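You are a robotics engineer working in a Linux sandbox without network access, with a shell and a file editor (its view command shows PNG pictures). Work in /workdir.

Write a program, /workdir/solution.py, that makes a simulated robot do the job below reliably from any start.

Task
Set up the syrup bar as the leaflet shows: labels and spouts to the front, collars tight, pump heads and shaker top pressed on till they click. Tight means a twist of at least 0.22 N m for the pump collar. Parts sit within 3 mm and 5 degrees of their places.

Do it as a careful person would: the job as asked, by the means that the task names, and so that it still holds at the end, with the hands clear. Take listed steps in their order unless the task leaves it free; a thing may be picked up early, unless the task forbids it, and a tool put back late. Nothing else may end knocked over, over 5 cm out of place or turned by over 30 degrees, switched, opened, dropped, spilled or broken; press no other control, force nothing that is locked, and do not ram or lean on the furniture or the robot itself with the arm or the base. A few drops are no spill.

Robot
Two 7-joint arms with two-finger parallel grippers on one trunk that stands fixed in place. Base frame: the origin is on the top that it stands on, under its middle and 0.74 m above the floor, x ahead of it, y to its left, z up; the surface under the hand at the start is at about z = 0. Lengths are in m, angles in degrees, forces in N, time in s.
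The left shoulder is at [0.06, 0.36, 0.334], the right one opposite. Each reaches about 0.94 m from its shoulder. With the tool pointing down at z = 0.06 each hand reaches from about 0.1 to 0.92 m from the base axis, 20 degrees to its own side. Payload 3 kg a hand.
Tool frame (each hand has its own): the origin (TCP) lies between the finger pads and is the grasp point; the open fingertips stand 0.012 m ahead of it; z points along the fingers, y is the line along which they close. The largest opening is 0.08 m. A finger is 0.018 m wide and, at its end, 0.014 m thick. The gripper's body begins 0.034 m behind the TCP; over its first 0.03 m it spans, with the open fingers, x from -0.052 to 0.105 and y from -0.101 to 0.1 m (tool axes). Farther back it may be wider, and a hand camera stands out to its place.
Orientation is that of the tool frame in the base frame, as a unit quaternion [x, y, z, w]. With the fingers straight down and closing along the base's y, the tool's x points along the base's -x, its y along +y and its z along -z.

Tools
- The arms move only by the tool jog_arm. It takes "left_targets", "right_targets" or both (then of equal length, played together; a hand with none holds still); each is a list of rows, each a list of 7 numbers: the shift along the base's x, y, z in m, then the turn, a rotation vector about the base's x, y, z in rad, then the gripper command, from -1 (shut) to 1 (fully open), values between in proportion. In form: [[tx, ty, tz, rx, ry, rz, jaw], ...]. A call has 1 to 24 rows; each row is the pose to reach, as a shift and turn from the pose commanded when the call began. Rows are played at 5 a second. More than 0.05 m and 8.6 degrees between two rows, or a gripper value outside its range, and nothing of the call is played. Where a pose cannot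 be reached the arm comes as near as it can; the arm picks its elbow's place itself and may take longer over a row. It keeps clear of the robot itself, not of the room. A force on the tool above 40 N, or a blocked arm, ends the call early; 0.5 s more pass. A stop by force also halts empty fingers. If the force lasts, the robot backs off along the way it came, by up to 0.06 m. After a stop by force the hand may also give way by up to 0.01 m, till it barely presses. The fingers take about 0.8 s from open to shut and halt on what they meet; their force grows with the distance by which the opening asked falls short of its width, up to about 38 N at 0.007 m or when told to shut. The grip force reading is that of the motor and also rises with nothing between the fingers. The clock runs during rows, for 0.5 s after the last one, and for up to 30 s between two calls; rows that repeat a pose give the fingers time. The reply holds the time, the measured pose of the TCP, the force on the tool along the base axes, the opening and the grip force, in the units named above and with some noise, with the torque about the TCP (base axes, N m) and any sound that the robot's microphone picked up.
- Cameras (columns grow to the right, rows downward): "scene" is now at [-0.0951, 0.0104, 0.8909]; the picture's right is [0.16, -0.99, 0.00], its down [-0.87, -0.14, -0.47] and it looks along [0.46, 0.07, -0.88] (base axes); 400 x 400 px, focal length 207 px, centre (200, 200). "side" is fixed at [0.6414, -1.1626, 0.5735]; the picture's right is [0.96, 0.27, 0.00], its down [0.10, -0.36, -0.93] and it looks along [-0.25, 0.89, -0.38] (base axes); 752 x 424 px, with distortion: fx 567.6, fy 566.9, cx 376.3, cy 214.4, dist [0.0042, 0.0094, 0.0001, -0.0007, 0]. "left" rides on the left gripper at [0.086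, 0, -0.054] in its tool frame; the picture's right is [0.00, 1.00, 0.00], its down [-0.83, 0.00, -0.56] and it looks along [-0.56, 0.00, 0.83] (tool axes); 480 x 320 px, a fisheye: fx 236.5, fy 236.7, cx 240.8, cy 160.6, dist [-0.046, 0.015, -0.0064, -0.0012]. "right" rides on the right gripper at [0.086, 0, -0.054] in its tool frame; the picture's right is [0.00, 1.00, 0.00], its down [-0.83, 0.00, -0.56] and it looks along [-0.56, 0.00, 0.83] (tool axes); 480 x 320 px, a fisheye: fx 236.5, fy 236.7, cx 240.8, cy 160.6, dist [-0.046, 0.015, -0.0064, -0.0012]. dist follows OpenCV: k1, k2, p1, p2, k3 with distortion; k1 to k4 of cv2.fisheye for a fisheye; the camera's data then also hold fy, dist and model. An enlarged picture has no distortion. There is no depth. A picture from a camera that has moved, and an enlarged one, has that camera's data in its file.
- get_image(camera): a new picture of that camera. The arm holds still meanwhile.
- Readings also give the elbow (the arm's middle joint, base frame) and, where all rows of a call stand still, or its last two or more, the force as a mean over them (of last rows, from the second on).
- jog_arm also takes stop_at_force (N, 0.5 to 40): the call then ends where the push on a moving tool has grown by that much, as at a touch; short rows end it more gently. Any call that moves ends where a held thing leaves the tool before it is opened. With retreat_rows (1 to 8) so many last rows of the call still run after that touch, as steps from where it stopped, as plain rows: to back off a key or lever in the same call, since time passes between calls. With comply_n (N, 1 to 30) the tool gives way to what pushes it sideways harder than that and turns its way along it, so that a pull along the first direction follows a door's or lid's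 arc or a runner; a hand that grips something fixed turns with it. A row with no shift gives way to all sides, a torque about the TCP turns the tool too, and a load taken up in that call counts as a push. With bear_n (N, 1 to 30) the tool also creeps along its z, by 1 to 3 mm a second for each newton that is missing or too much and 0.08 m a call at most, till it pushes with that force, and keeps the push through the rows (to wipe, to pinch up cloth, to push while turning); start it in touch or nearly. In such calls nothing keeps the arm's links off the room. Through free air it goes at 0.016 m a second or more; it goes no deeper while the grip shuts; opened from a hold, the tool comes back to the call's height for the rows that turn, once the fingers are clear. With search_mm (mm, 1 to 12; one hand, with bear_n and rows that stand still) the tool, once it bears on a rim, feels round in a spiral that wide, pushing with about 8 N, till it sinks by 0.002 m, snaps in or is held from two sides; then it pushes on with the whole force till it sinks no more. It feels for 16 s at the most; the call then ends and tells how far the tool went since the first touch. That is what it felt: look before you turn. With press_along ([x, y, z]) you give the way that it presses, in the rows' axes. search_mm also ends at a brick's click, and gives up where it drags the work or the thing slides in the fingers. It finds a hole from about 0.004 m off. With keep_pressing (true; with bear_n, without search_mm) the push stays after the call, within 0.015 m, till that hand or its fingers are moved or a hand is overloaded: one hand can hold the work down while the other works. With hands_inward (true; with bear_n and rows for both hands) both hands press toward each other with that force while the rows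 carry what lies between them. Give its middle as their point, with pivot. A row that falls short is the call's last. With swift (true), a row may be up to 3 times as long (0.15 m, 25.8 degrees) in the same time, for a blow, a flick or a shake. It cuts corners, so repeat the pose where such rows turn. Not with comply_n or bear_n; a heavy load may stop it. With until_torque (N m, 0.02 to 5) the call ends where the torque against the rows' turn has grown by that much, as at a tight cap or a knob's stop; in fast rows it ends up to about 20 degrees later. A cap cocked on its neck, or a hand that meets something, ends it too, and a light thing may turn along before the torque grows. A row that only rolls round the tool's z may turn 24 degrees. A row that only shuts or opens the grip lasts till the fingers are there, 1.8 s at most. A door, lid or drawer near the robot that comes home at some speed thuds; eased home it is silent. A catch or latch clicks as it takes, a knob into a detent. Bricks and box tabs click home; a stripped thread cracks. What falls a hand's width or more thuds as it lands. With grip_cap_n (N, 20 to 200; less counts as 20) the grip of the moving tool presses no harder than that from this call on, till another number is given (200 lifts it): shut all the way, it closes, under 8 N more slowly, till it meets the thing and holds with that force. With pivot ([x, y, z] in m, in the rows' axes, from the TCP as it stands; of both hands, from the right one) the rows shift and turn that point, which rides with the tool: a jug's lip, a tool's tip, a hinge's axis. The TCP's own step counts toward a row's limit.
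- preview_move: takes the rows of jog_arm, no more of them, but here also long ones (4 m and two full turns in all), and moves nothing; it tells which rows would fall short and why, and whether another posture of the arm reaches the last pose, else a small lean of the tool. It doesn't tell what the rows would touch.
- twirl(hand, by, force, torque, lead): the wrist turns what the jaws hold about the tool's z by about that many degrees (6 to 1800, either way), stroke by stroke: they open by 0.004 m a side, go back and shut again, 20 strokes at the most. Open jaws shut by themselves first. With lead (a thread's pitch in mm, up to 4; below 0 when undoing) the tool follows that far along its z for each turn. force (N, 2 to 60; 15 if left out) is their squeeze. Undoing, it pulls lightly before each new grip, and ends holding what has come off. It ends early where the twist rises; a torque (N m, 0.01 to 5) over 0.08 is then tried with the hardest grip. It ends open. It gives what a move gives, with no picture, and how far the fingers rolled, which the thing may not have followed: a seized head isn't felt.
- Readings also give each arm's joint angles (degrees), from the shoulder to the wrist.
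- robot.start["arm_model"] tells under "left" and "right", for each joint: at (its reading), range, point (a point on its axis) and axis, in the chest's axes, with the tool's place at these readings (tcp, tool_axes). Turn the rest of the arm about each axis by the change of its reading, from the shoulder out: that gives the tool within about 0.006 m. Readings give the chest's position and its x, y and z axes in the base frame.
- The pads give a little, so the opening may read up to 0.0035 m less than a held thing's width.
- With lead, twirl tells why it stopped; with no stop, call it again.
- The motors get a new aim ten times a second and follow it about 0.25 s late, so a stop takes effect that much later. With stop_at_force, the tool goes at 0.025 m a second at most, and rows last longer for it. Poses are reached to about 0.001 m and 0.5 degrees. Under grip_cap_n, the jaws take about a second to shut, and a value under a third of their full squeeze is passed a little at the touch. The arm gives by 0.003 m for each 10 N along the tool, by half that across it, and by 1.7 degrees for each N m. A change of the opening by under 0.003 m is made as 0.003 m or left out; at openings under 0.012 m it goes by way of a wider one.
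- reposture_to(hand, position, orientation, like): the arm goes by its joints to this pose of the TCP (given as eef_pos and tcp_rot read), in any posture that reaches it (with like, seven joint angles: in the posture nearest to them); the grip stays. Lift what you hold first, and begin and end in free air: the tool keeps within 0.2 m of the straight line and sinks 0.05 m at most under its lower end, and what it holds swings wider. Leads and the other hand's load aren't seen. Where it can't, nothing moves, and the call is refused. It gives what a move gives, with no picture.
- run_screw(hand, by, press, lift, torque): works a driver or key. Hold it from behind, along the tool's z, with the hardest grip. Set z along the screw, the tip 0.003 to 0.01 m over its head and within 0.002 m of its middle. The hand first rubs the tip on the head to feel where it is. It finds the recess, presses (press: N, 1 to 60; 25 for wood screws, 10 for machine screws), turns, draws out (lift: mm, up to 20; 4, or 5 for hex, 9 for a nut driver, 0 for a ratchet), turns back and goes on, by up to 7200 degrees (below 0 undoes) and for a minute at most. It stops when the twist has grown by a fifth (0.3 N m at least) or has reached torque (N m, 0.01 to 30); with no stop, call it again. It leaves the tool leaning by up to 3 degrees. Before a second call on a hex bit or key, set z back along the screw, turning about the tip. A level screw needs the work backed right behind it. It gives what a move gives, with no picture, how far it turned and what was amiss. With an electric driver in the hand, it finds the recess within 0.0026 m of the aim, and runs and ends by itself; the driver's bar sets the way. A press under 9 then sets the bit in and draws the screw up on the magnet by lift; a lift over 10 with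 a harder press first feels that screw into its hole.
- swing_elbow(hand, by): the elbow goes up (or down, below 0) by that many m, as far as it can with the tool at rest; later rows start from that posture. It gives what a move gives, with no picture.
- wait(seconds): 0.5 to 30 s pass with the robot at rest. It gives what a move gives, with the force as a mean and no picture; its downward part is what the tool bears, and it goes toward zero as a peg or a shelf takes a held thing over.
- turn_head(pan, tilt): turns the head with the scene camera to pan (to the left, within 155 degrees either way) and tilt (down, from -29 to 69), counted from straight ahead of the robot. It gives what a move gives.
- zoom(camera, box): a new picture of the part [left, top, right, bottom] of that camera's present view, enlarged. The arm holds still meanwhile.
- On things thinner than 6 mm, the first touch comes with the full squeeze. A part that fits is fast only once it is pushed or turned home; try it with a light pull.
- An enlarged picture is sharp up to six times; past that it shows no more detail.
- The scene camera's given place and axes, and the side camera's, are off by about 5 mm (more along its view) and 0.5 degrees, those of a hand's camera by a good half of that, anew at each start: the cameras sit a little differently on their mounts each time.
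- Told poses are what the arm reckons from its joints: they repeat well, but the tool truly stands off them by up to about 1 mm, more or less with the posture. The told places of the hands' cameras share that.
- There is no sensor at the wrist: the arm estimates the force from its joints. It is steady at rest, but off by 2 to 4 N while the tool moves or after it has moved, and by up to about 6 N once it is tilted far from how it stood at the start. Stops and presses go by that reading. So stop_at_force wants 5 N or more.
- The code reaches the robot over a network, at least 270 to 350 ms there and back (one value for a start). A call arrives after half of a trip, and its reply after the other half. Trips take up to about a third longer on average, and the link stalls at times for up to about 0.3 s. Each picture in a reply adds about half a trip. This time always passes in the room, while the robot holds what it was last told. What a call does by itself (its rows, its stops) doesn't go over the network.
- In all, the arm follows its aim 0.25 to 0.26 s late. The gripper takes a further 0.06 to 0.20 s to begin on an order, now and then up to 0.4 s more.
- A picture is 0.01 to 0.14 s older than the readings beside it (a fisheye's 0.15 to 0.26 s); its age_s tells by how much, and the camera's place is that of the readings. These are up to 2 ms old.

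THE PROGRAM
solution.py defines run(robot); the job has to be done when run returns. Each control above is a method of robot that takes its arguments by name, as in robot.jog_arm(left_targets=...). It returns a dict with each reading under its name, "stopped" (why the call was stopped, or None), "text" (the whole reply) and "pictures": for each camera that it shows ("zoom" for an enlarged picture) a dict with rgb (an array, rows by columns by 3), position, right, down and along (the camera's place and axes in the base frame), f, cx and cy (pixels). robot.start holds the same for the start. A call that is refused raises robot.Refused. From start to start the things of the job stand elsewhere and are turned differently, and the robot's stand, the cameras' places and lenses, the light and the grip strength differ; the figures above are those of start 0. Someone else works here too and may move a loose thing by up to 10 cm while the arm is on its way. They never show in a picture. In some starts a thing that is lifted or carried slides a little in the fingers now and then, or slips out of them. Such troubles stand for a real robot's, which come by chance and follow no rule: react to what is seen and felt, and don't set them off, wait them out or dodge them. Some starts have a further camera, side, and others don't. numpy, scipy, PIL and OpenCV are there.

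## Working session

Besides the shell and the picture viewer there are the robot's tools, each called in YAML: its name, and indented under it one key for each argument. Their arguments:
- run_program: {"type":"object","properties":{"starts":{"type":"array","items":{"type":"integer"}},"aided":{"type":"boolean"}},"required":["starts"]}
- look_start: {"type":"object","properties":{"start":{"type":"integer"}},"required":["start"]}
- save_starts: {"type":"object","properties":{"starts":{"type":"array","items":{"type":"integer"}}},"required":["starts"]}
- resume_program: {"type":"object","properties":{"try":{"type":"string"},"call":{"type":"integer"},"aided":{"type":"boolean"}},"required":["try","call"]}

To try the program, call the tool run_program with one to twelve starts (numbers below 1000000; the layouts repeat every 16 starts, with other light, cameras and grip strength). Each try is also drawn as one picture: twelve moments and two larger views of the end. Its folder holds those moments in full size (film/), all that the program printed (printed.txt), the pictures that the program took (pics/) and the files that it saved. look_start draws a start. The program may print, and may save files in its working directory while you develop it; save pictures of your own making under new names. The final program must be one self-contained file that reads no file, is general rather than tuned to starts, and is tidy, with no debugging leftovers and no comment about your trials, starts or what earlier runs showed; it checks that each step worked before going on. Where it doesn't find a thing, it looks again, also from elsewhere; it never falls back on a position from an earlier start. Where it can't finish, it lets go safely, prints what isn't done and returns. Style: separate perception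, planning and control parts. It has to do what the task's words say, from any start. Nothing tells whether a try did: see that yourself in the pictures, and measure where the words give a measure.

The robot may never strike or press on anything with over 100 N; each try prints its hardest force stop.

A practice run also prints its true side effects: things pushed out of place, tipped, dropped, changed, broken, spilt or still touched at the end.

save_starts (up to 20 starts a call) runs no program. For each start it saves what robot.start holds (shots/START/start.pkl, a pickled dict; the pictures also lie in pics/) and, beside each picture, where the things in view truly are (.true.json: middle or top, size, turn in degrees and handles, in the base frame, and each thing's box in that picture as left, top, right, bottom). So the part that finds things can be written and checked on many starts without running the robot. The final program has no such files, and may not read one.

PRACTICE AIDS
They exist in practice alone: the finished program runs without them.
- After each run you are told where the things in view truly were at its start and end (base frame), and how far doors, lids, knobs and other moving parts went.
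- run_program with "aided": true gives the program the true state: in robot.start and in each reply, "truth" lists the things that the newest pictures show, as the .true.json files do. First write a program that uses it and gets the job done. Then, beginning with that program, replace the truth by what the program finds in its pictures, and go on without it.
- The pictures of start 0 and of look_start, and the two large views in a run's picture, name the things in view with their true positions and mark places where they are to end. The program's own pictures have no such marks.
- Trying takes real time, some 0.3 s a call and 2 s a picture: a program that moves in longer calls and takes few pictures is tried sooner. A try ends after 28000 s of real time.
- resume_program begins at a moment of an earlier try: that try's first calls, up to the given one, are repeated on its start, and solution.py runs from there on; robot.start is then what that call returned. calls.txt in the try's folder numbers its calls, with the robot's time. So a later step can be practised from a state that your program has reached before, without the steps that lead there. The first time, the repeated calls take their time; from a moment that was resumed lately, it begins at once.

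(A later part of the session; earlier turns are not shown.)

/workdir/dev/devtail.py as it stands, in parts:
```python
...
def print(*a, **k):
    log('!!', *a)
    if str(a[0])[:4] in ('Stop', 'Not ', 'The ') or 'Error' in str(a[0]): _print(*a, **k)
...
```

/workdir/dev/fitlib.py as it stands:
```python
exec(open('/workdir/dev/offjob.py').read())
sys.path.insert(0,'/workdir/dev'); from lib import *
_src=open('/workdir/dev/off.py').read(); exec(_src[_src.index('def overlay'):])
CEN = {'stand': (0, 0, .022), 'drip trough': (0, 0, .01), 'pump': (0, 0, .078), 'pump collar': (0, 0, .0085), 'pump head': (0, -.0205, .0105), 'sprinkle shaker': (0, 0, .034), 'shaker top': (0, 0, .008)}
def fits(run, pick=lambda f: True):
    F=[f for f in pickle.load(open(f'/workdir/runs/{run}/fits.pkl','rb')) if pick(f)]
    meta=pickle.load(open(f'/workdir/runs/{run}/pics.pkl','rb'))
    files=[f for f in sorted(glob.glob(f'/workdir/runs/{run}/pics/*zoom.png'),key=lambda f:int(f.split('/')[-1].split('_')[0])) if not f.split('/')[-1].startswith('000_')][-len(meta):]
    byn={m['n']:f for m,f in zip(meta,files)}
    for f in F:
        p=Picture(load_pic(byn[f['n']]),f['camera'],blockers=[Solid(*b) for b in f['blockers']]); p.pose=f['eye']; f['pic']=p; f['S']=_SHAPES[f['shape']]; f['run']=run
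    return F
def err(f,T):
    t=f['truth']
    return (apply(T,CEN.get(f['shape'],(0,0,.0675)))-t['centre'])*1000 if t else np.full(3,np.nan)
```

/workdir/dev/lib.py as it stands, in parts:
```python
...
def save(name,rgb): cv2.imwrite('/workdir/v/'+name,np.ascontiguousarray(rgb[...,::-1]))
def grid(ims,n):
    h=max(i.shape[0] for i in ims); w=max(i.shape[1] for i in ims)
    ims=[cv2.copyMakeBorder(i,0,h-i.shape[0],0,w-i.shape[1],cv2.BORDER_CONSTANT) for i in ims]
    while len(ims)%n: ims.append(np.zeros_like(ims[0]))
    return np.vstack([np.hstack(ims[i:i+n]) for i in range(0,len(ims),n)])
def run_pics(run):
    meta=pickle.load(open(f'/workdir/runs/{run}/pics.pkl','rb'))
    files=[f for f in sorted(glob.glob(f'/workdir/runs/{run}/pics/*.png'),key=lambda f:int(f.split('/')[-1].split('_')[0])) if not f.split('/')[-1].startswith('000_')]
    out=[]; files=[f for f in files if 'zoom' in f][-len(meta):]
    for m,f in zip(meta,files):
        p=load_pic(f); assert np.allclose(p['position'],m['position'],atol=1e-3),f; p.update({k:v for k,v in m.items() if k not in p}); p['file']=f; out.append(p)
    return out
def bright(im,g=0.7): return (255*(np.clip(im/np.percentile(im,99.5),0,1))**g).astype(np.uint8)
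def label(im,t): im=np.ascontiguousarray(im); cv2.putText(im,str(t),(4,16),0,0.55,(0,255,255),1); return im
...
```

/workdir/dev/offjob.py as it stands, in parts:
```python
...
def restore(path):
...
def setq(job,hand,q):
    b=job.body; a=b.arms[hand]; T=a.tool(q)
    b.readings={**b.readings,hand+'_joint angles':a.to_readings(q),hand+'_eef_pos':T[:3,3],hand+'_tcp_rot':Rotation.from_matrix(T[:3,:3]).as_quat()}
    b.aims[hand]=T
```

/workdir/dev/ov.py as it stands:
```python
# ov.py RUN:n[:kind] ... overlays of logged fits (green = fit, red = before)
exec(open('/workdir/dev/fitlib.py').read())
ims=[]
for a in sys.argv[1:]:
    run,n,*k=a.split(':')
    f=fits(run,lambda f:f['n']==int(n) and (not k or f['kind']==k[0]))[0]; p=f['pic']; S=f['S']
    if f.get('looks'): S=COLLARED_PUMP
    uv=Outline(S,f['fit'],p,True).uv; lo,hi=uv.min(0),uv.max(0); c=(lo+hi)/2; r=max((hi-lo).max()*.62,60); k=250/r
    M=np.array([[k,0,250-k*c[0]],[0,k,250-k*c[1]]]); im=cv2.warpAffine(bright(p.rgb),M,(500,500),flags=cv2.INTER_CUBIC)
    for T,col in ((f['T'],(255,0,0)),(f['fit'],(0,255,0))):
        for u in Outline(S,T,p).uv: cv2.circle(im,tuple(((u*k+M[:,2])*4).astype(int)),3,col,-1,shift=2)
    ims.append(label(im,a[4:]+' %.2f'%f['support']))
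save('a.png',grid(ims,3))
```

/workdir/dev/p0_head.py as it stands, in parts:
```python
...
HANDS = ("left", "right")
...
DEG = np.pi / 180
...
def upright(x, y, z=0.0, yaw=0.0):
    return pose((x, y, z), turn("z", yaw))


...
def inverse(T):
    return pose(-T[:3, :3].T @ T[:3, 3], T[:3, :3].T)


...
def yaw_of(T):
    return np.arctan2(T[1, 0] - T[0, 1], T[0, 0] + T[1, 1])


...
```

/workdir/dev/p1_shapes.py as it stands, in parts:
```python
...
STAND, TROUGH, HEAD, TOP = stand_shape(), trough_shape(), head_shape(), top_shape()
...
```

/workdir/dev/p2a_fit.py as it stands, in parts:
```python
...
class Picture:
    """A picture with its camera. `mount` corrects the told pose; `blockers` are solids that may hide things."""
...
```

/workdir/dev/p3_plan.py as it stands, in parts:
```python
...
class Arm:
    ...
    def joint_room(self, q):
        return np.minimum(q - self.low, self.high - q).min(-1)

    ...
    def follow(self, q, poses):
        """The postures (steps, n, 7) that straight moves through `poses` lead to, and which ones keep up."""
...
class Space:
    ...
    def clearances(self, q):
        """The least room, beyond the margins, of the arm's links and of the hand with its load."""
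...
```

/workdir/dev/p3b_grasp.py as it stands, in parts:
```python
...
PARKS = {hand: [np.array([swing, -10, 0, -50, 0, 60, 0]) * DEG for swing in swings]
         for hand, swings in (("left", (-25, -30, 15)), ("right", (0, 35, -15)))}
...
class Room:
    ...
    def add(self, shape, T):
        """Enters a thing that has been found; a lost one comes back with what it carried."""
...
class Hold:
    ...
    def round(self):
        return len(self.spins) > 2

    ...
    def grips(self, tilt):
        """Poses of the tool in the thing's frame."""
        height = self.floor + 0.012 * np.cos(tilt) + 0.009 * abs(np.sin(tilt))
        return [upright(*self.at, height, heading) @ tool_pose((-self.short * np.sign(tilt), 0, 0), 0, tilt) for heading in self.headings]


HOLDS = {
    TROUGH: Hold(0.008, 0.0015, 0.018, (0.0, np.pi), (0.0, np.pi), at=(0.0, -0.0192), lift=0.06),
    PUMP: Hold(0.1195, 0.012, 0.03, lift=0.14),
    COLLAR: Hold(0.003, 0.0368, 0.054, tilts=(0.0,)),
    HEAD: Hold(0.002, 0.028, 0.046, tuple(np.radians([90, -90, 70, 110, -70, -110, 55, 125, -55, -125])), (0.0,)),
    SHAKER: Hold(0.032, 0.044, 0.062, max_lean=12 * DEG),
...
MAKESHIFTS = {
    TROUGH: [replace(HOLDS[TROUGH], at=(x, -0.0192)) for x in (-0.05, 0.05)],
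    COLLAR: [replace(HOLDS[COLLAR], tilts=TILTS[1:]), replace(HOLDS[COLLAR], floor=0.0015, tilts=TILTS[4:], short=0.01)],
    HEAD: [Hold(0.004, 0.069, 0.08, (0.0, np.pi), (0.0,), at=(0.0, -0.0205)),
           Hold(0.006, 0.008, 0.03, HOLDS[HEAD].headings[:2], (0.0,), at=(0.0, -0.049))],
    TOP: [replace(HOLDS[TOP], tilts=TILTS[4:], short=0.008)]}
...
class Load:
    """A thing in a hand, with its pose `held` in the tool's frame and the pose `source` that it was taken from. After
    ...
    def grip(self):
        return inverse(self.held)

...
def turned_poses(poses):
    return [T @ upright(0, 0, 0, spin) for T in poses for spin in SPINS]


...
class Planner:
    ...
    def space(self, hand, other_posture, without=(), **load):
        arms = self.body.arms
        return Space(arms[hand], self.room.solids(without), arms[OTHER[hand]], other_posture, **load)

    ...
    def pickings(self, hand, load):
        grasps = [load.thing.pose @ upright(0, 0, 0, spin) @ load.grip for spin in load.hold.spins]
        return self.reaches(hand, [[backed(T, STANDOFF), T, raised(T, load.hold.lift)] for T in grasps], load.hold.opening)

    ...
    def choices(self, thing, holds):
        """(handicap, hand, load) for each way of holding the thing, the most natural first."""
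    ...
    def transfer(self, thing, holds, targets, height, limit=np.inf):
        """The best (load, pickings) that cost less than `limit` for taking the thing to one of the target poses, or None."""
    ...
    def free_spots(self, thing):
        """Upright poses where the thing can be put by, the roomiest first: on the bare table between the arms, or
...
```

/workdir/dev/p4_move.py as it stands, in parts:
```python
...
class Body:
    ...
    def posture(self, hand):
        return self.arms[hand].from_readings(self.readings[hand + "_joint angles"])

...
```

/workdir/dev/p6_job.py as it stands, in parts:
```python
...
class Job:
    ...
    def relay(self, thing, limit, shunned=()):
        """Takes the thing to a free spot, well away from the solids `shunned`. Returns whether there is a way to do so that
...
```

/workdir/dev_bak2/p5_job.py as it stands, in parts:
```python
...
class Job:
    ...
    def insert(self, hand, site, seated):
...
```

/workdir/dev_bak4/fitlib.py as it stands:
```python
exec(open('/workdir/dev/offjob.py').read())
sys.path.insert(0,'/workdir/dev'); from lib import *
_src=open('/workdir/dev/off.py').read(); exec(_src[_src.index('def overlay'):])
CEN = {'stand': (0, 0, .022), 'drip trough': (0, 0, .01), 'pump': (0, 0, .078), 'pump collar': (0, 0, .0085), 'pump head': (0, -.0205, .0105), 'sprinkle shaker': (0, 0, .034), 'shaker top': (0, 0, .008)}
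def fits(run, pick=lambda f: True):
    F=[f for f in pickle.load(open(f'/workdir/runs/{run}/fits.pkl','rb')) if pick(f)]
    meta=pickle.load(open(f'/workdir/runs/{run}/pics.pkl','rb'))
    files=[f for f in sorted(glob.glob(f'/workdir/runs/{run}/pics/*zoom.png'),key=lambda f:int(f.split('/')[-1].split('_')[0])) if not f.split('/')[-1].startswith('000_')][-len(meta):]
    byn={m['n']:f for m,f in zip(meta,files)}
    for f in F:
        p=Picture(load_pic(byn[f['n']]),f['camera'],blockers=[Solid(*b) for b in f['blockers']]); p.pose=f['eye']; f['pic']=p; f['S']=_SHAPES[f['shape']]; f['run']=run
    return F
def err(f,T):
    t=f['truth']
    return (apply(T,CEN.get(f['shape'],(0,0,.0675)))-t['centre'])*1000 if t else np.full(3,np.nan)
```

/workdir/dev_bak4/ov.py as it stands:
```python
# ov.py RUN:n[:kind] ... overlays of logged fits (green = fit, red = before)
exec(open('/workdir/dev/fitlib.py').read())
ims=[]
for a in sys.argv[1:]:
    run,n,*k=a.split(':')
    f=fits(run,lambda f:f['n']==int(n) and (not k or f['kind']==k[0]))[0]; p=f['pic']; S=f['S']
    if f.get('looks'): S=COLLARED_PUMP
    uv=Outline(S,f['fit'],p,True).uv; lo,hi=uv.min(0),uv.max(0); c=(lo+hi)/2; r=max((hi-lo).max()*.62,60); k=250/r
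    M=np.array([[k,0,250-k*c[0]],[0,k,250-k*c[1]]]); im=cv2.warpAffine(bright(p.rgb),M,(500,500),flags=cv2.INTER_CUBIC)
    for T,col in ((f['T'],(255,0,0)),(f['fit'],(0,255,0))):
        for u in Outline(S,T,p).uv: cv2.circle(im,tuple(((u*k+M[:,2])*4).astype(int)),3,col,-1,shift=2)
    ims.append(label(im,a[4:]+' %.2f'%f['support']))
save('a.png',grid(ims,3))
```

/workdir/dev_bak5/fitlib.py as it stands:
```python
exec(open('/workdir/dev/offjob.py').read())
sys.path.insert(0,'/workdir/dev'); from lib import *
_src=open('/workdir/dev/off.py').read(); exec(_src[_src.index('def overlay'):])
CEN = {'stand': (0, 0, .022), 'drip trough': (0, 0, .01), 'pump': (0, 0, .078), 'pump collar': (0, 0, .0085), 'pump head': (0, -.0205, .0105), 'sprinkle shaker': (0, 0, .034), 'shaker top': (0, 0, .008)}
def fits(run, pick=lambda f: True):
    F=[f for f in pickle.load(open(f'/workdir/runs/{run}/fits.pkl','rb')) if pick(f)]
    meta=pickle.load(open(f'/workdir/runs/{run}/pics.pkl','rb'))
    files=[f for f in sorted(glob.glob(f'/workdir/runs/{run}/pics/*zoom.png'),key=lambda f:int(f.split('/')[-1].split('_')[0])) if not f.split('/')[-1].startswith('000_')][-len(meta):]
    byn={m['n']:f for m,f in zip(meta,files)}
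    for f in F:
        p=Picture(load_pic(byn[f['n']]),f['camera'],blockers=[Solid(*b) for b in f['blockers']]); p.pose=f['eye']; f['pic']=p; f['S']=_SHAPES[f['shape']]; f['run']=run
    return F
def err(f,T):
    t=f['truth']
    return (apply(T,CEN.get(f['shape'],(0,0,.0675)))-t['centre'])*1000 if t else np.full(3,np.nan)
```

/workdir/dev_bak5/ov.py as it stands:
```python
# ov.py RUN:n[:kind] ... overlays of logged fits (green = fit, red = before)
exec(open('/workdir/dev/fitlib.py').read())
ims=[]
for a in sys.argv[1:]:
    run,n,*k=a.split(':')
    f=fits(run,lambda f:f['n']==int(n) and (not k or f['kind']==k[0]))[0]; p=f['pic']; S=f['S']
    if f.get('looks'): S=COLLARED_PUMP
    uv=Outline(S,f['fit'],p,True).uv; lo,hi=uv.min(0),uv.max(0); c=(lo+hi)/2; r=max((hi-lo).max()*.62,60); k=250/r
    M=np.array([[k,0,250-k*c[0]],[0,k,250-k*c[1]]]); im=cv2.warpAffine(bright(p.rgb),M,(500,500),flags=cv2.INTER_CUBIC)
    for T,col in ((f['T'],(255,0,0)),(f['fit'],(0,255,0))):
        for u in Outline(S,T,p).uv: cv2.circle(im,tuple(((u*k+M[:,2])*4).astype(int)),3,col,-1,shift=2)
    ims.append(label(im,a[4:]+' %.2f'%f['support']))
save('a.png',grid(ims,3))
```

View /workdir/v/a.png

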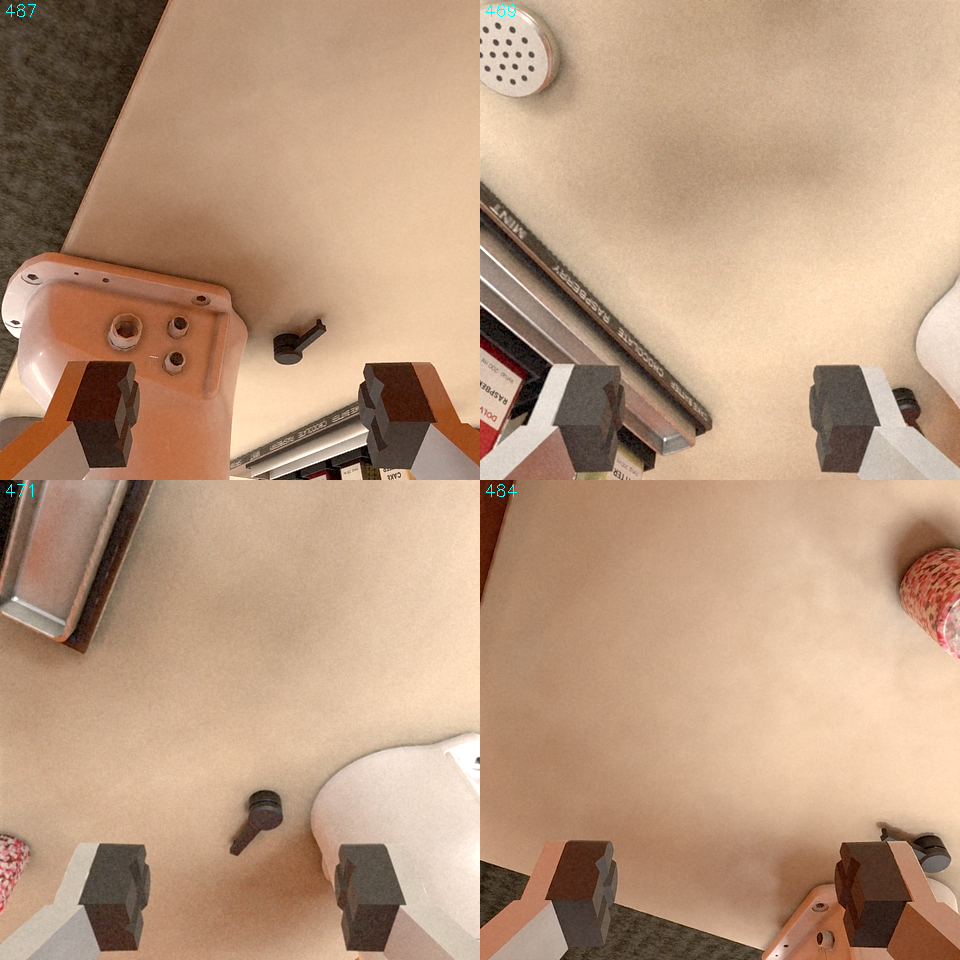

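```bash
cd /workdir; export OMP_NUM_THREADS=1 OPENBLAS_NUM_THREADS=1; cat > t45.py <<'E'
exec(open('/workdir/dev/offjob.py').read())
job=restore('/workdir/runs/028_start114/cp_467.pkl'); P=job.planner
for h in HANDS: setq(job,h,PARKS[h][0])
head=job.room.add(HEAD,upright(.162,.404,0,-179*DEG))
holds=[HOLDS[HEAD]]+MAKESHIFTS[HEAD]
t=time.time()
for hc,hand,load in P.choices(head,holds):
    p=P.pickings(hand,load)
    if p: print(hand,load.hold.at,'tilt %.0f'%np.degrees(np.arcsin(-load.grip[2,0])),'heading %.0f'%np.degrees(np.arctan2(-p[0].path[1][1,0],-p[0].path[1][0,0])),'cost %.1f %.1f'%(hc,p[0].cost),np.degrees(p[0].posture).round(),np.degrees(p[0].park).round()[0])
print(time.time()-t, [s[:2,3] for s in P.free_spots(head)[:3]])
print(job.relay.__name__)
for spot in P.free_spots(head)[:3]:
    t=time.time(); print(P.transfer(head,holds,turned_poses([spot]),.04) is not None,time.time()-t)
E
python3 t45.py; grep -n "pump head" runs/028_start114/log.txt | tail -3
```

```text
left (0.0, -0.049) tilt -45 heading 91 cost 4.6 8.1 [ -32.   74.   77. -160.  -70.   73.   36.] 0.0
2.043633460998535 [array([ 0.32 , -0.168]), array([0.44 , 0.472]), array([0.52 , 0.452])]
relay
True 3.034759521484375
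True 2.6763393878936768
True 2.739359140396118
690:!! head of the mint flask: the pump head is out of reach
691:!! head of the mint flask: the pump head is out of reach
692:!! head of the mint flask: the pump head is out of reach
```

```bash
cd /workdir; export OMP_NUM_THREADS=1 OPENBLAS_NUM_THREADS=1; cat > t45.py <<'E'
exec(open('/workdir/dev/offjob.py').read())
job=restore('/workdir/runs/028_start114/cp_467.pkl'); P=job.planner
for h in HANDS: setq(job,h,PARKS[h][0])
head=job.room.add(HEAD,upright(.162,.404,0,-179*DEG))
tl=tuple(np.radians([0,-15,15,-30,27,-40,-45,-52,-60]))
holds=[replace(HOLDS[HEAD],tilts=tl,headings=tuple(np.radians([55,125,-55,-125,45,135,-45,-135,70,110,-70,-110]))),replace(MAKESHIFTS[HEAD][0],tilts=tl,headings=tuple(np.radians([0,180,15,-15,165,195]))),
  replace(MAKESHIFTS[HEAD][1],tilts=tl,headings=tuple(np.radians([90,-90,75,105,-75,-105,60,120,-60,-120])))]
for hold in holds:
  for tilt in hold.tilts:
    for hd,g in zip(hold.headings,hold.grips(tilt)):
      for hand in HANDS:
        p=P.pickings(hand,Load(head,hold,inverse(g)))
        if p:
            r=p[0]; tr=job.body.arms[hand].follow(r.posture[None],r.path)[0]
            print(hand,hold.at,'tilt %.0f hd %.0f'%(np.degrees(tilt),np.degrees(hd)),'cost %.1f'%r.cost,np.degrees(r.posture).round(),'room',[round(float(c.min())*1000) for c in r.space.clearances(tr)],'joint %.0f'%np.degrees(job.body.arms[hand].joint_room(tr).min()))
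E
python3 t45.py; python3 - <<'E'
exec(open('/workdir/dev/fitlib.py').read())
job=restore('/workdir/runs/028_start114/cp_467.pkl')
P={p['n']:p for p in run_pics('028_start114')}
for n,c in ((487,'left'),(471,'right')):
    p=Picture(P[n],c,job.scout.cameras.mounts[c])
    print(n,[(round(s,2),T[:2,3].round(4),round(np.degrees(yaw_of(T)),1)) for s,T in spot(HEAD,p,np.array([[.05,.3],[.3,.5]]),1)])
E
```

```text
left (0.0, -0.049) tilt -40 hd -105 cost 7.5 [ -45.   76.   79. -162.  -70.   76.   40.] room [46, 3] joint 5
left (0.0, -0.049) tilt -45 hd -90 cost 8.1 [ -32.   74.   77. -160.  -70.   73.   36.] room [53, 1] joint 6
left (0.0, -0.049) tilt -45 hd -105 cost 4.5 [ -35.   60.   76. -159.  -61.   87.   36.] room [56, 7] joint 8
left (0.0, -0.049) tilt -45 hd -120 cost 5.3 [ -40.   51.   75. -159.  -53.   97.   36.] room [59, 4] joint 8
left (0.0, -0.049) tilt -52 hd -90 cost 5.9 [ -17.   52.   71. -156.  -58.   88.   30.] room [55, 2] joint 9
left (0.0, -0.049) tilt -52 hd -105 cost 3.0 [  33.   13.   26. -159.  -20.  117.    3.] room [56, 7] joint 6
left (0.0, -0.049) tilt -52 hd -120 cost 3.2 [  27.   14.   24. -157.  -14.  117.    4.] room [51, 4] joint 8
487 [(np.float64(0.97), array([0.162, 0.404]), np.float64(-178.0))]
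471 [(np.float64(0.45), array([0.167, 0.398]), np.float64(-178.5)), (np.float64(0.39), array([0.238, 0.5  ]), np.float64(-150.9)), (np.float64(0.35), array([0.072, 0.404]), np.float64(-156.5)), (np.float64(0.32), array([0.053, 0.422]), np.float64(-157.2)), (np.float64(0.15), array([0.142, 0.386]), np.float64(7.2)), (np.float64(0.09), array([0.148, 0.429]), np.float64(-5.6)), (np.float64(0.03), array([0.076, 0.455]), np.float64(34.1))]
```

```bash
cd /workdir; export OMP_NUM_THREADS=1 OPENBLAS_NUM_THREADS=1; grep -E "zoom" runs/028_start114/log.txt | awk '{print $1}' | tr -d '#' | awk '$1>34 && $1<110' | tr '\n' ' ' > v/ns.txt; cat v/ns.txt; python3 - <<'E'
import sys; sys.path.insert(0,'/workdir/dev')
from lib import *
P={p['n']:p for p in run_pics('028_start114')}
ns=[int(n) for n in open('/workdir/v/ns.txt').read().split()][:18]
save('a.png',grid([label(cv2.resize(bright(P[n]['rgb']),(260,260)),str(n)) for n in ns],6))
E
grep -c "" runs/028_start114/log.txt; grep -m1 CHECKPOINT runs/028_start114/log.txt
```

```text
37 42 45 48 51 56 59 63 66 69 72 75 79 83 87 90 98 101 698
CHECKPOINT 79  cpu 56 real 355
```

View /workdir/v/a.png

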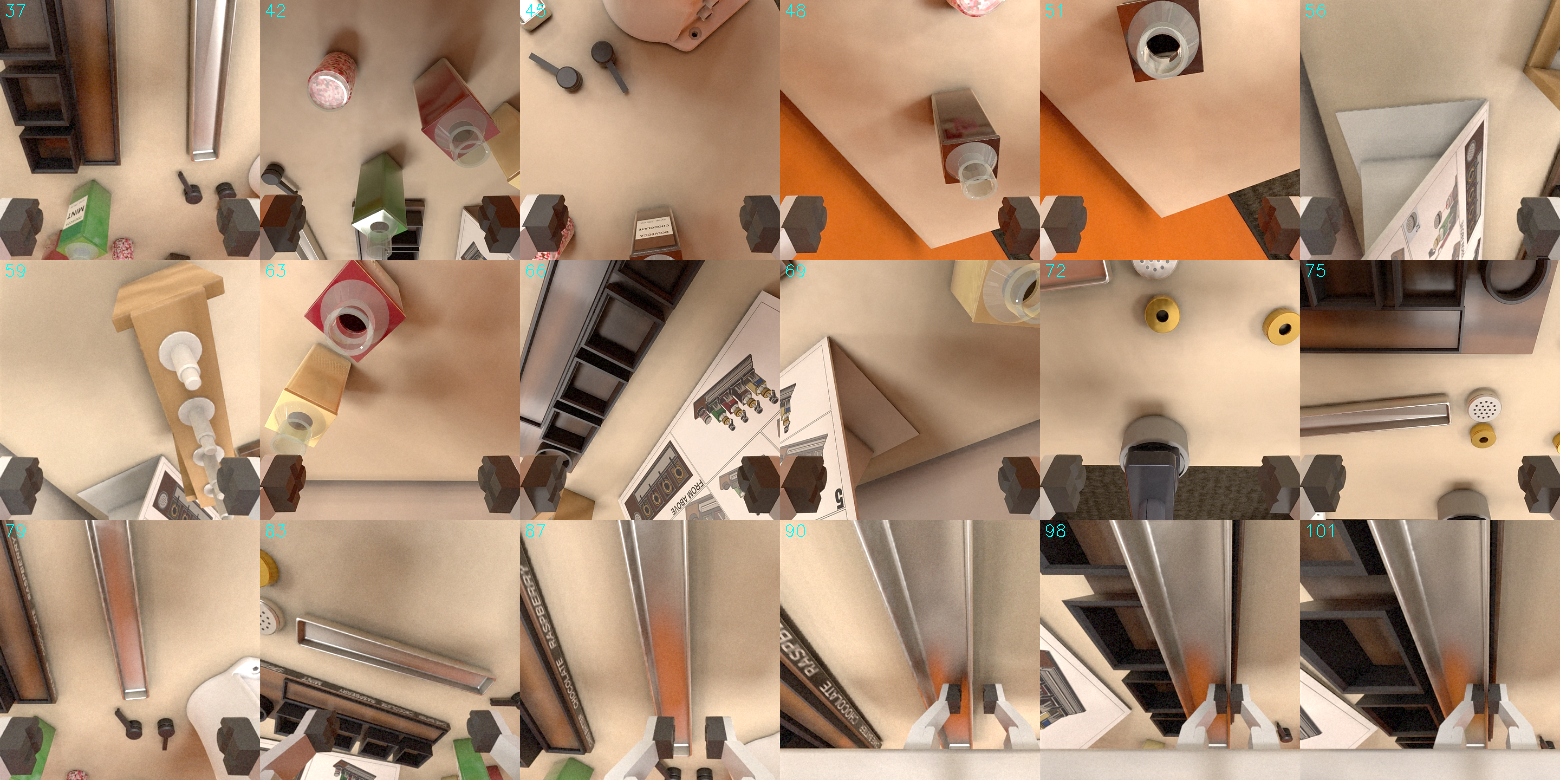

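```bash
cd /workdir; sed -n '257,300p' runs/028_start118/log.txt | grep -v zoom | sed -E "s/ T \[[^]]*\]//; s/ q \[[^]]*\]//; s/ t [0-9.]+ p/ p/" | cut -c1-250 | sed -n '8,32p'; echo; n=$(grep -n "== raspberry flask" runs/028_start122/log.txt | cut -d: -f1);  sed -n "$n,$((n+62))p" runs/028_start122/log.txt | grep -v zoom | sed -E "s/ T \[[^]]*\]//; s/ q \[[^]]*\]//; s/ t [0-9.]+ p/ p/; s/the force on the tool changed.*/FORCE/" | cut -c1-230 | sed -n '12,56p'
```

```text
   #165 measure pump 0.45 304 moved [-0.1 -2.4  0. ] -0.1 ERR [ 0.2 -2.1  0. ] yaw -0.0 tilt 0.0/0
#166 jog_arm  l d=[ 0.  -1.6 -0.2] j=-0.25 n=1 p [0.4163, -0.3565, 0.1396] F [-0.1, -1.1, -2.0] w 0.0298 0.1  
#167 jog_arm  l d=[-0.1 -0.4 -0.1] j=-0.25 n=1 p [0.4162, -0.3564, 0.1394] F [-0.2, -1.3, -2.1] w 0.0298 0.1  
#168 jog_arm  l d=[ 0.  -0.4  0. ] j=-0.25 n=1 p [0.4161, -0.3573, 0.1394] F [-0.2, -1.6, -2.2] w 0.0298 0.0  
#169 jog_arm  l d=[0. 0. 0.] j=-1.00 n=1 p [0.4162, -0.3573, 0.1395] F [-0.3, -1.5, -2.2] w 0.0112 28.2  
#170 jog_arm  l d=[  0.   0. 140.] j=-1.00 n=10 p [0.416, -0.357, 0.2791] F [-0.2, -0.9, -0.8] w 0.0112 27.7  
#171 reposture_to  l  p [0.3893, 0.1445, 0.3135] F [0.0, -0.5, -1.3] w 0.0112 27.9 dq 1 
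   #172 in hand 0.73 305 [ 2.2 -0.6 -1.5] [ 0.1 -4.7 -1. ] ERR [-4.9 -1.9  1.1] yaw 0.0 tilt 4.9/0 | before ERR [-2.7 -1.7  0.1] yaw 0.0 tilt 0.3/0
   #172 measure cake batter flask 0.59 218 moved [-5.3 -2.5  0. ] 1.1 ERR [-0.8  0.8 -0.5] yaw -0.8 tilt 0.0/0
#173 jog_arm  l d=[-7.  -4.4 -1. ] r4.7 j=-1.00 n=1 p [0.3825, 0.14, 0.3128] F [-0.7, -1.1, -1.4] w 0.0112 28.2  
#174 jog_arm {'stop_at_force': 8} l d=[  0.   0. -97.] j=-1.00 n=5 p [0.3831, 0.1394, 0.2835] F [1.0, -0.7, 0.3] w 0.0112 28.0  stopped in row 2 (left hand): the force on the tool changed by as much as was asked; the commanded pose now lies on the ro
!! pump of the cake batter flask: the hand did not get through
#175 jog_arm  l d=[-0.8  0.5 28.9] j=-1.00 n=2 p [0.3815, 0.141, 0.312] F [0.2, -1.2, -1.2] w 0.0112 28.1  
   #176 in hand 0.69 305 [-0.4  0.3 -0.1] [-0.1  0.   0.3] ERR [-5.1 -1.7  0.8] yaw 0.0 tilt 0.3/4 | before ERR [-5.  -1.1  0.6] yaw -0.0 tilt 0.4/4
   #176 measure cake batter flask 0.6 214 moved [-0.1  0.1  0. ] -0.2 ERR [-0.8  0.9 -0.5] yaw -1.0 tilt 0.0/0
#177 jog_arm  l d=[ 0.1  0.6 -0.1] j=-1.00 n=1 p [0.3816, 0.1409, 0.3119] F [0.3, -1.2, -1.1] w 0.0112 27.5  
#178 jog_arm {'stop_at_force': 8} l d=[  0.   0. -97.] j=-1.00 n=5 p [0.3822, 0.1405, 0.2833] F [-0.8, 0.1, -2.2] w 0.0114 27.8  stopped in row 2 (left hand): the force on the tool changed by as much as was asked; the commanded pose now lies on the r
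!! pump of the cake batter flask: the hand did not get through
#179 jog_arm  l d=[ 0.2 -0.  28.9] j=-1.00 n=2 p [0.3816, 0.1412, 0.3125] F [-0.1, 0.0, -2.2] w 0.0112 28.1  
#180 reposture_to  l  p [0.4166, -0.3596, 0.2787] F [0.4, 0.4, -1.5] w 0.0112 27.8 dq 1 
   #181 in hand 0.64 306 [ 0.8 -0.6 -0.1] [-0.1  0.2  0.3] ERR [ 0.2 -3.3  1.4] yaw 0.0 tilt 0.4/5 | before ERR [ 0.7 -4.4  1.5] yaw 0.0 tilt 0.2/5
#182 jog_arm  l d=[ 0.6 -0.9  0.1] j=-1.00 n=1 p [0.4169, -0.3599, 0.2783] F [0.2, 0.8, -0.7] w 0.0112 27.8  
#183 jog_arm {'stop_at_force': 8} l d=[   0.    0. -110.] j=-1.00 n=6 p [0.4169, -0.3606, 0.168] F [0.8, -2.6, -1.5] w 0.0112 28.1  
#184 jog_arm {'stop_at_force': 7} l d=[  0.    0.  -36.9] j=-1.00 n=19 p [0.4166, -0.3605, 0.1401] F [0.4, -1.4, -0.4] w 0.0112 27.8  stopped in row 18 (left hand): the force on the tool changed by as much as was asked; the commanded pose now lies on
#185 jog_arm  l d=[0. 0. 0.] j=-0.25 n=1 p [0.4166, -0.3604, 0.1401] F [0.4, -1.0, -0.6] w 0.0303 0.2  

#188 reposture_to  l  p [-0.1787, 0.5325, 0.2552] F [-1.0, -2.4, 0.8] w 0.0498 0.1 dq 0 
#189 reposture_to  l  p [-0.09, 0.5801, 0.1767] F [-0.5, -0.4, -1.6] w 0.0498 0.2 dq 1 
#191 reposture_to  l  p [-0.0901, 0.5793, 0.3069] F [-1.9, -1.1, -0.9] w 0.0498 0.1 dq 0 
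#192 reposture_to  l  p [-0.0012, 0.5758, 0.3838] F [-0.9, -0.3, 0.1] w 0.0498 0.1 dq 1 
#193 reposture_to  l  p [0.2047, 0.5326, 0.4583] F [-0.4, -1.2, 1.0] w 0.0498 0.1 dq 1 
#194 reposture_to  l  p [0.3896, 0.2061, 0.8427] F [0.3, -2.6, -0.9] w 0.0498 0.2 dq 2 
#195 reposture_to  r  p [0.5512, -0.0565, 0.4195] F [-2.6, -1.6, 0.3] w 0.0498 0.0 dq 7 
#196 reposture_to  r  p [0.6399, -0.2392, 0.2362] F [-1.3, 0.7, -3.0] w 0.0498 0.1 dq 0 
#197 reposture_to  r  p [0.6401, -0.2401, 0.1765] F [-1.7, 0.6, -2.1] w 0.0498 0.0 dq 0 
#199 reposture_to  r  p [0.64, -0.2406, 0.2373] F [-1.5, -0.5, -2.5] w 0.0498 0.0 dq 0 
#200 reposture_to  r  p [0.5492, -0.0425, 0.3679] F [-1.1, 0.0, -1.7] w 0.0498 0.0 dq 7 
#201 reposture_to  r  p [0.4237, -0.3596, 0.842] F [-1.1, -0.7, -1.3] w 0.0498 0.1 dq 4 
#202 reposture_to  l  p [0.2916, 0.5984, 0.3342] F [-0.3, -1.8, -0.1] w 0.0498 0.1 dq 1 
#203 reposture_to  l  p [0.2921, 0.5986, 0.2047] F [-2.3, -1.4, 3.7] w 0.0498 0.0 dq 1 
   #204 found raspberry flask [229. 533.   0.] ERR [-1.6  0.9 -0.5] yaw 0.1 tilt 0.0/0
#205 reposture_to  l  p [0.4362, 0.4691, 0.2661] F [-2.2, -0.4, -0.4] w 0.0498 0.1 dq 1 
#206 reposture_to  l  p [0.3613, 0.553, 0.2336] F [-0.7, -3.3, 1.7] w 0.0498 0.1 dq 2 
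#207 reposture_to  l  p [0.2861, 0.5897, 0.2009] F [-1.0, -1.8, 1.7] w 0.0498 0.0 dq 0 
   #208 measure raspberry flask 0.65 212 moved [ 0.2 -1.4  0.1] 0.1 ERR [-1.4 -0.5 -0.4] yaw 0.2 tilt 0.0/0
#209 reposture_to  l  p [0.3108, 0.4506, 0.1754] F [-0.7, -0.1, 1.3] w 0.0498 0.1 dq 1 
   #210 measure raspberry flask 0.52 209 moved [-0.7  2.8  0.2] 1.7 ERR [-2.   2.3 -0.3] yaw 2.0 tilt 0.0/0
#211 reposture_to  l  p [0.2641, 0.5354, 0.2515] F [-0.6, -1.2, 2.3] w 0.0498 0.1 dq 0 
#212 reposture_to  l  p [0.2636, 0.535, 0.1916] F [0.8, -0.6, 2.6] w 0.0498 0.1 dq 0 
#213 jog_arm  l d=[0. 0. 0.] j=0.25 n=1 p [0.2643, 0.5353, 0.1915] F [-1.0, -0.3, 1.3] w 0.0498 0.1  
   #214 measure raspberry flask 0.63 142 moved [ 2.2 -2.2  0.3] -1.9 ERR [ 0.1  0.1 -0.2] yaw 0.0 tilt 0.0/0
#215 jog_arm  l d=[ -7.8  -3.4 -17.3] r1.9 j=0.25 n=1 p [0.2567, 0.5322, 0.1748] F [-0.2, 0.4, 3.9] w 0.0498 0.0  
#216 jog_arm {'stop_at_force': 10} l d=[-25.   -0.  -43.3] j=0.25 n=3 p [0.2314, 0.532, 0.1308] F [0.2, -0.3, 4.0] w 0.0498 0.0  
   #217 measure raspberry flask 0.69 144 moved [ 0.2 -0.2  0.3] 0.0 ERR [ 0.3 -0.1 -0.2] yaw 0.1 tilt 0.0/0
#218 jog_arm  l d=[0. 0. 0.] j=-1.00 n=1 p [0.2315, 0.532, 0.1309] F [0.2, -0.1, 4.0] w 0.0279 32.9  
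#219 jog_arm  l d=[ 0.  0. 60.] j=-1.00 n=5 p [0.2308, 0.5313, 0.1912] F [0.1, -1.0, -2.7] w 0.0279 33.2  
#220 reposture_to  l  p [0.231, 0.5306, 0.2509] F [2.6, 0.5, -2.6] w 0.0279 33.2 dq 0 
#221 reposture_to  l  p [0.4828, 0.0357, 0.4052] F [1.6, -1.3, -2.7] w 0.0279 33.0 dq 2 
#222 reposture_to  l  p [0.4833, 0.0356, 0.205] F [-1.0, 0.1, -2.2] w 0.0279 33.2 dq 2 
```

```bash
cd /workdir; export OMP_NUM_THREADS=1 OPENBLAS_NUM_THREADS=1; W=200 dev/lg 028_start122 222 262 | cut -c1-170; grep -E "raspberry" runs/028_start122/log.txt | head -8 | cut -c1-150; python3 dev/ov.py 028_start118:172:hand 028_start118:176:hand 028_start122:223:hand
```

```text
 #223 in hand 0.67 107 [0.8 -0.2 -0.1] [-0.7 0.3 1. ] ERR [0.2 -0.6 1.2] yaw -1.5 tilt 0.3/0 | before ERR [1.2 -0.5 0.7] yaw -0.3 tilt 0.1/0
 #223 measure stand 0.7 581 moved [0.4 1.2 0. ] -0.3 ERR [-0.1 0.4 0. ] yaw -0.6 tilt 0.0/0
#224 jog l d=[1.1 1.3 -0.5] r1.0 j=-1.00 n=1 p [0.4839 0.0372 0.2048] F [0.6 -2.9 -1.5] w 0.0279 32.5 
#225 jog {F8} l d=[0. 0. -25.] j=-1.00 n=2 p [0.4838 0.0372 0.1791] F [0.1 0.2 -2.5] w 0.0279 33.1 
 #226 in hand 0.74 104 [-1.1 -0.1 0.1] [0.2 -1.1 -1.7] ERR [2.3 0.7 -0.3] yaw -0.0 tilt 1.5/0 | before ERR [0.2 0.1 0.3] yaw -1.6 tilt 0.3/0
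 #226 measure stand 0.69 611 moved [0.2 0. -0. ] -0.0 ERR [0.1 0.4 -0. ] yaw -0.6 tilt 0.0/0
#227 jog l d=[-0.7 0.2 0.6] r2.0 j=-1.00 n=1 p [0.4835 0.0374 0.1802] F [-0.7 -0.9 -1.7] w 0.0279 33.0 
#228 jog {F8} l d=[0. 0. -2.] j=-1.00 n=1 p [0.4834 0.0375 0.1777] F [-0.8 -2.5 -0.7] w 0.0279 32.9 
#229 jog l d=[0. -0.5 0.2] j=-1.00 n=1 p [0.4835 0.0375 0.1778] F [-0.6 -2.6 -0.5] w 0.0279 33.3 
#230 jog l d=[-0. -0.5 0.1] j=-1.00 n=1 p [0.4831 0.0364 0.1778] F [0.0 -1.9 -0.9] w 0.0279 32.8 
#231 jog l d=[0.2 0.2 0.1] j=-1.00 n=1 p [0.484 0.0365 0.1789] F [0.7 -1.1 -2.9] w 0.0279 32.7 
#232 jog l d=[-0.3 0.1 -0.6] j=-1.00 n=1 p [0.4836 0.0366 0.1774] F [1.2 -0.4 -3.2] w 0.0279 33.2 
#233 jog {F7} l d=[0. 0. -37.6] j=-1.00 n=19 p [0.4834 0.0362 0.1746] F [0.2 -1.8 -0.3] w 0.0279 33.2 stopped in row 4: FORCE
#234 jog {F11} l d=[0. 0. -37.2] j=-1.00 n=19 p [0.4842 0.0363 0.1742] F [0.9 -1.1 -1.0] w 0.0279 32.6 stopped in row 4: FORCE
#235 jog {bear_n: 12 search_mm: 4} l d=[0. 0. 0.] j=-1.00 n=3 p [0.4813 0.036 0.1733] F [0.4 -3.2 7.8] w 0.0279 33.3 the left tool went since the first touch: [-0.0029 -0
!! raspberry flask: the raspberry flask does not go in
#236 jog l d=[2.2 0.7 31.7] r0.7 j=-1.00 n=2 p [0.4831 0.0367 0.2021] F [-1.1 -0.1 -1.2] w 0.0279 33.3 
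 #237 in hand 0.61 106 [0.7 0. -0.2] [1.6 -0.8 -3.4] ERR [4.5 0.9 0.2] yaw -0.1 tilt 0.8/3 | before ERR [4.2 0.4 -0.4] yaw -3.8 tilt 0.1/3
 #237 measure stand 0.62 641 moved [-0.2 0.1 0. ] 0.0 ERR [-0. 0.6 0. ] yaw -0.6 tilt 0.0/0
#238 jog l d=[0.4 0.1 -0.6] r3.8 j=-1.00 n=1 p [0.4828 0.0368 0.2016] F [-0.1 -1.1 -2.2] w 0.0279 32.8 
#239 jog {F8} l d=[0. 0. -25.] j=-1.00 n=2 p [0.4838 0.0368 0.1771] F [-0.8 -0.4 0.8] w 0.0279 33.0 
 #240 in hand 0.64 105 [0.5 -0.3 0.1] [-0. 0. -0.6] ERR [4.3 1.1 0.4] yaw -0.2 tilt 0.8/3 | before ERR [4.8 0.9 0.2] yaw -0.7 tilt 0.5/3
 #240 measure stand 0.64 612 moved [-0.3 -0. -0. ] 0.0 ERR [-0.3 0.5 -0. ] yaw -0.5 tilt 0.0/0
#241 jog l d=[0.3 0.2 -0.2] r0.6 j=-1.00 n=1 p [0.4833 0.0369 0.1768] F [-0.7 1.0 0.2] w 0.0279 32.5 
#242 jog {F8} l d=[0. 0. -2.] j=-1.00 n=1 p [0.4836 0.037 0.1743] F [0.3 -0.1 -2.3] w 0.0279 32.9 
#243 jog l d=[0.3 -0. 1.7] j=-1.00 n=1 p [0.4846 0.0371 0.1765] F [-0.6 -1.7 -2.0] w 0.0279 33.3 
#244 jog l d=[-0.3 -0.1 0.4] j=-1.00 n=1 p [0.4842 0.0371 0.1762] F [-0.7 -1.9 -2.1] w 0.0279 32.6 
#245 jog l d=[-0.1 -0.1 0.6] j=-1.00 n=1 p [0.4834 0.0369 0.1773] F [0.0 -1.2 -3.1] w 0.0279 33.0 
#246 jog l d=[0.4 0. -0.1] j=-1.00 n=1 p [0.484 0.0367 0.1772] F [1.3 -1.1 -3.9] w 0.0279 32.6 
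#247 jog {F7} l d=[0. 0. -38.2] j=-1.00 n=20 p [0.4838 0.0371 0.1732] F [0.3 -0.3 -1.3] w 0.0279 33.0 stopped in row 5: FORCE
#248 jog {F11} l d=[0. 0. -36.6] j=-1.00 n=19 p [0.4845 0.0372 0.1726] F [-1.1 -0.3 -1.3] w 0.0276 33.4 stopped in row 4: FORCE
#249 jog {bear_n: 12 search_mm: 4} l d=[0. 0. 0.] j=-1.00 n=3 p [0.4856 0.0332 0.1717] F [3.4 3.5 7.0] w 0.0273 32.7 the left tool went since the first touch: [0.0006 -0.
!! raspberry flask: the raspberry flask does not go in
#250 jog l d=[-1.5 3.7 32.5] r2.5 j=-1.00 n=2 p [0.481 0.0352 0.2007] F [-0.3 -2.0 -1.6] w 0.0273 33.0 
 #253 in hand 0.71 106 [-0.1 0.1 -0.1] [3.9 5.6 -5.6] ERR [0.5 -0.6 0.3] yaw -0.4 tilt 5.8/6 | before ERR [3.9 -5.7 -0.2] yaw -7.1 tilt 0.0/6
#254 jog l d=[-0.1 0.1 -0. ] r8.8 j=-1.00 n=2 p [0.281 0.0277 0.1902] F [-1.7 -0.3 -3.8] w 0.0273 33.4 
 #255 TRUTH new place raspberry syrup flask [0.28 0.028 0.079] -150.0 0
#255 jog {F8} l d=[0. 0. -48.] j=-1.00 n=3 p [0.2805 0.0273 0.142] F [-1.1 0.4 -0.3] w 0.0273 33.6 
 #256 TRUTH new place raspberry syrup flask [0.28 0.028 0.068] -150.0 0
#256 jog {F7} l d=[0. 0. -19.1] j=-1.00 n=10 p [0.2805 0.0275 0.1306] F [0.0 -0.1 1.3] w 0.0273 32.8 stopped in row 9: FORCE
#257 jog l d=[0. 0. 0.] j=0.25 n=1 p [0.2806 0.0274 0.1306] F [-0.1 0.1 4.0] w 0.0504 0.0 
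#258 jog l d=[10.5 -28.7 63. ] j=0.25 n=4 p [0.2909 -0.0011 0.1939] F [0.4 0.3 0.7] w 0.0504 0.1 
#260 jog l d=[0. 0. 0.] j=0.25 n=1 p [0.2798 0.0276 0.1986] F [0.6 0.0 1.1] w 0.0504 0.0 
 #261 measure raspberry flask 0.72 210 moved [-0.5 0.5 0.1] 0.0 ERR [0.3 -0.6 -0.4] yaw 0.3 tilt 0.1/0
#262 jog l d=[-0.5 0.5 -20. ] j=0.25 n=2 p [0.2798 0.0284 0.1784] F [0.5 -1.6 1.9] w 0.0504 0.0 
== raspberry flask
   #204 found raspberry flask [229. 533.   0.] ERR [-1.6  0.9 -0.5] yaw 0.1 tilt 0.0/0
   #208 measure raspberry flask 0.65 212 moved [ 0.2 -1.4  0.1] 0.1 ERR [-1.4 -0.5 -0.4] yaw 0.2 tilt 0.0/0
   #210 measure raspberry flask 0.52 209 moved [-0.7  2.8  0.2] 1.7 ERR [-2.   2.3 -0.3] yaw 2.0 tilt 0.0/0
   #214 measure raspberry flask 0.63 142 moved [ 2.2 -2.2  0.3] -1.9 ERR [ 0.1  0.1 -0.2] yaw 0.0 tilt 0.0/0
   #217 measure raspberry flask 0.69 144 moved [ 0.2 -0.2  0.3] 0.0 ERR [ 0.3 -0.1 -0.2] yaw 0.1 tilt 0.0/0
!! raspberry flask: the raspberry flask does not go in
!! raspberry flask: the raspberry flask does not go in
```

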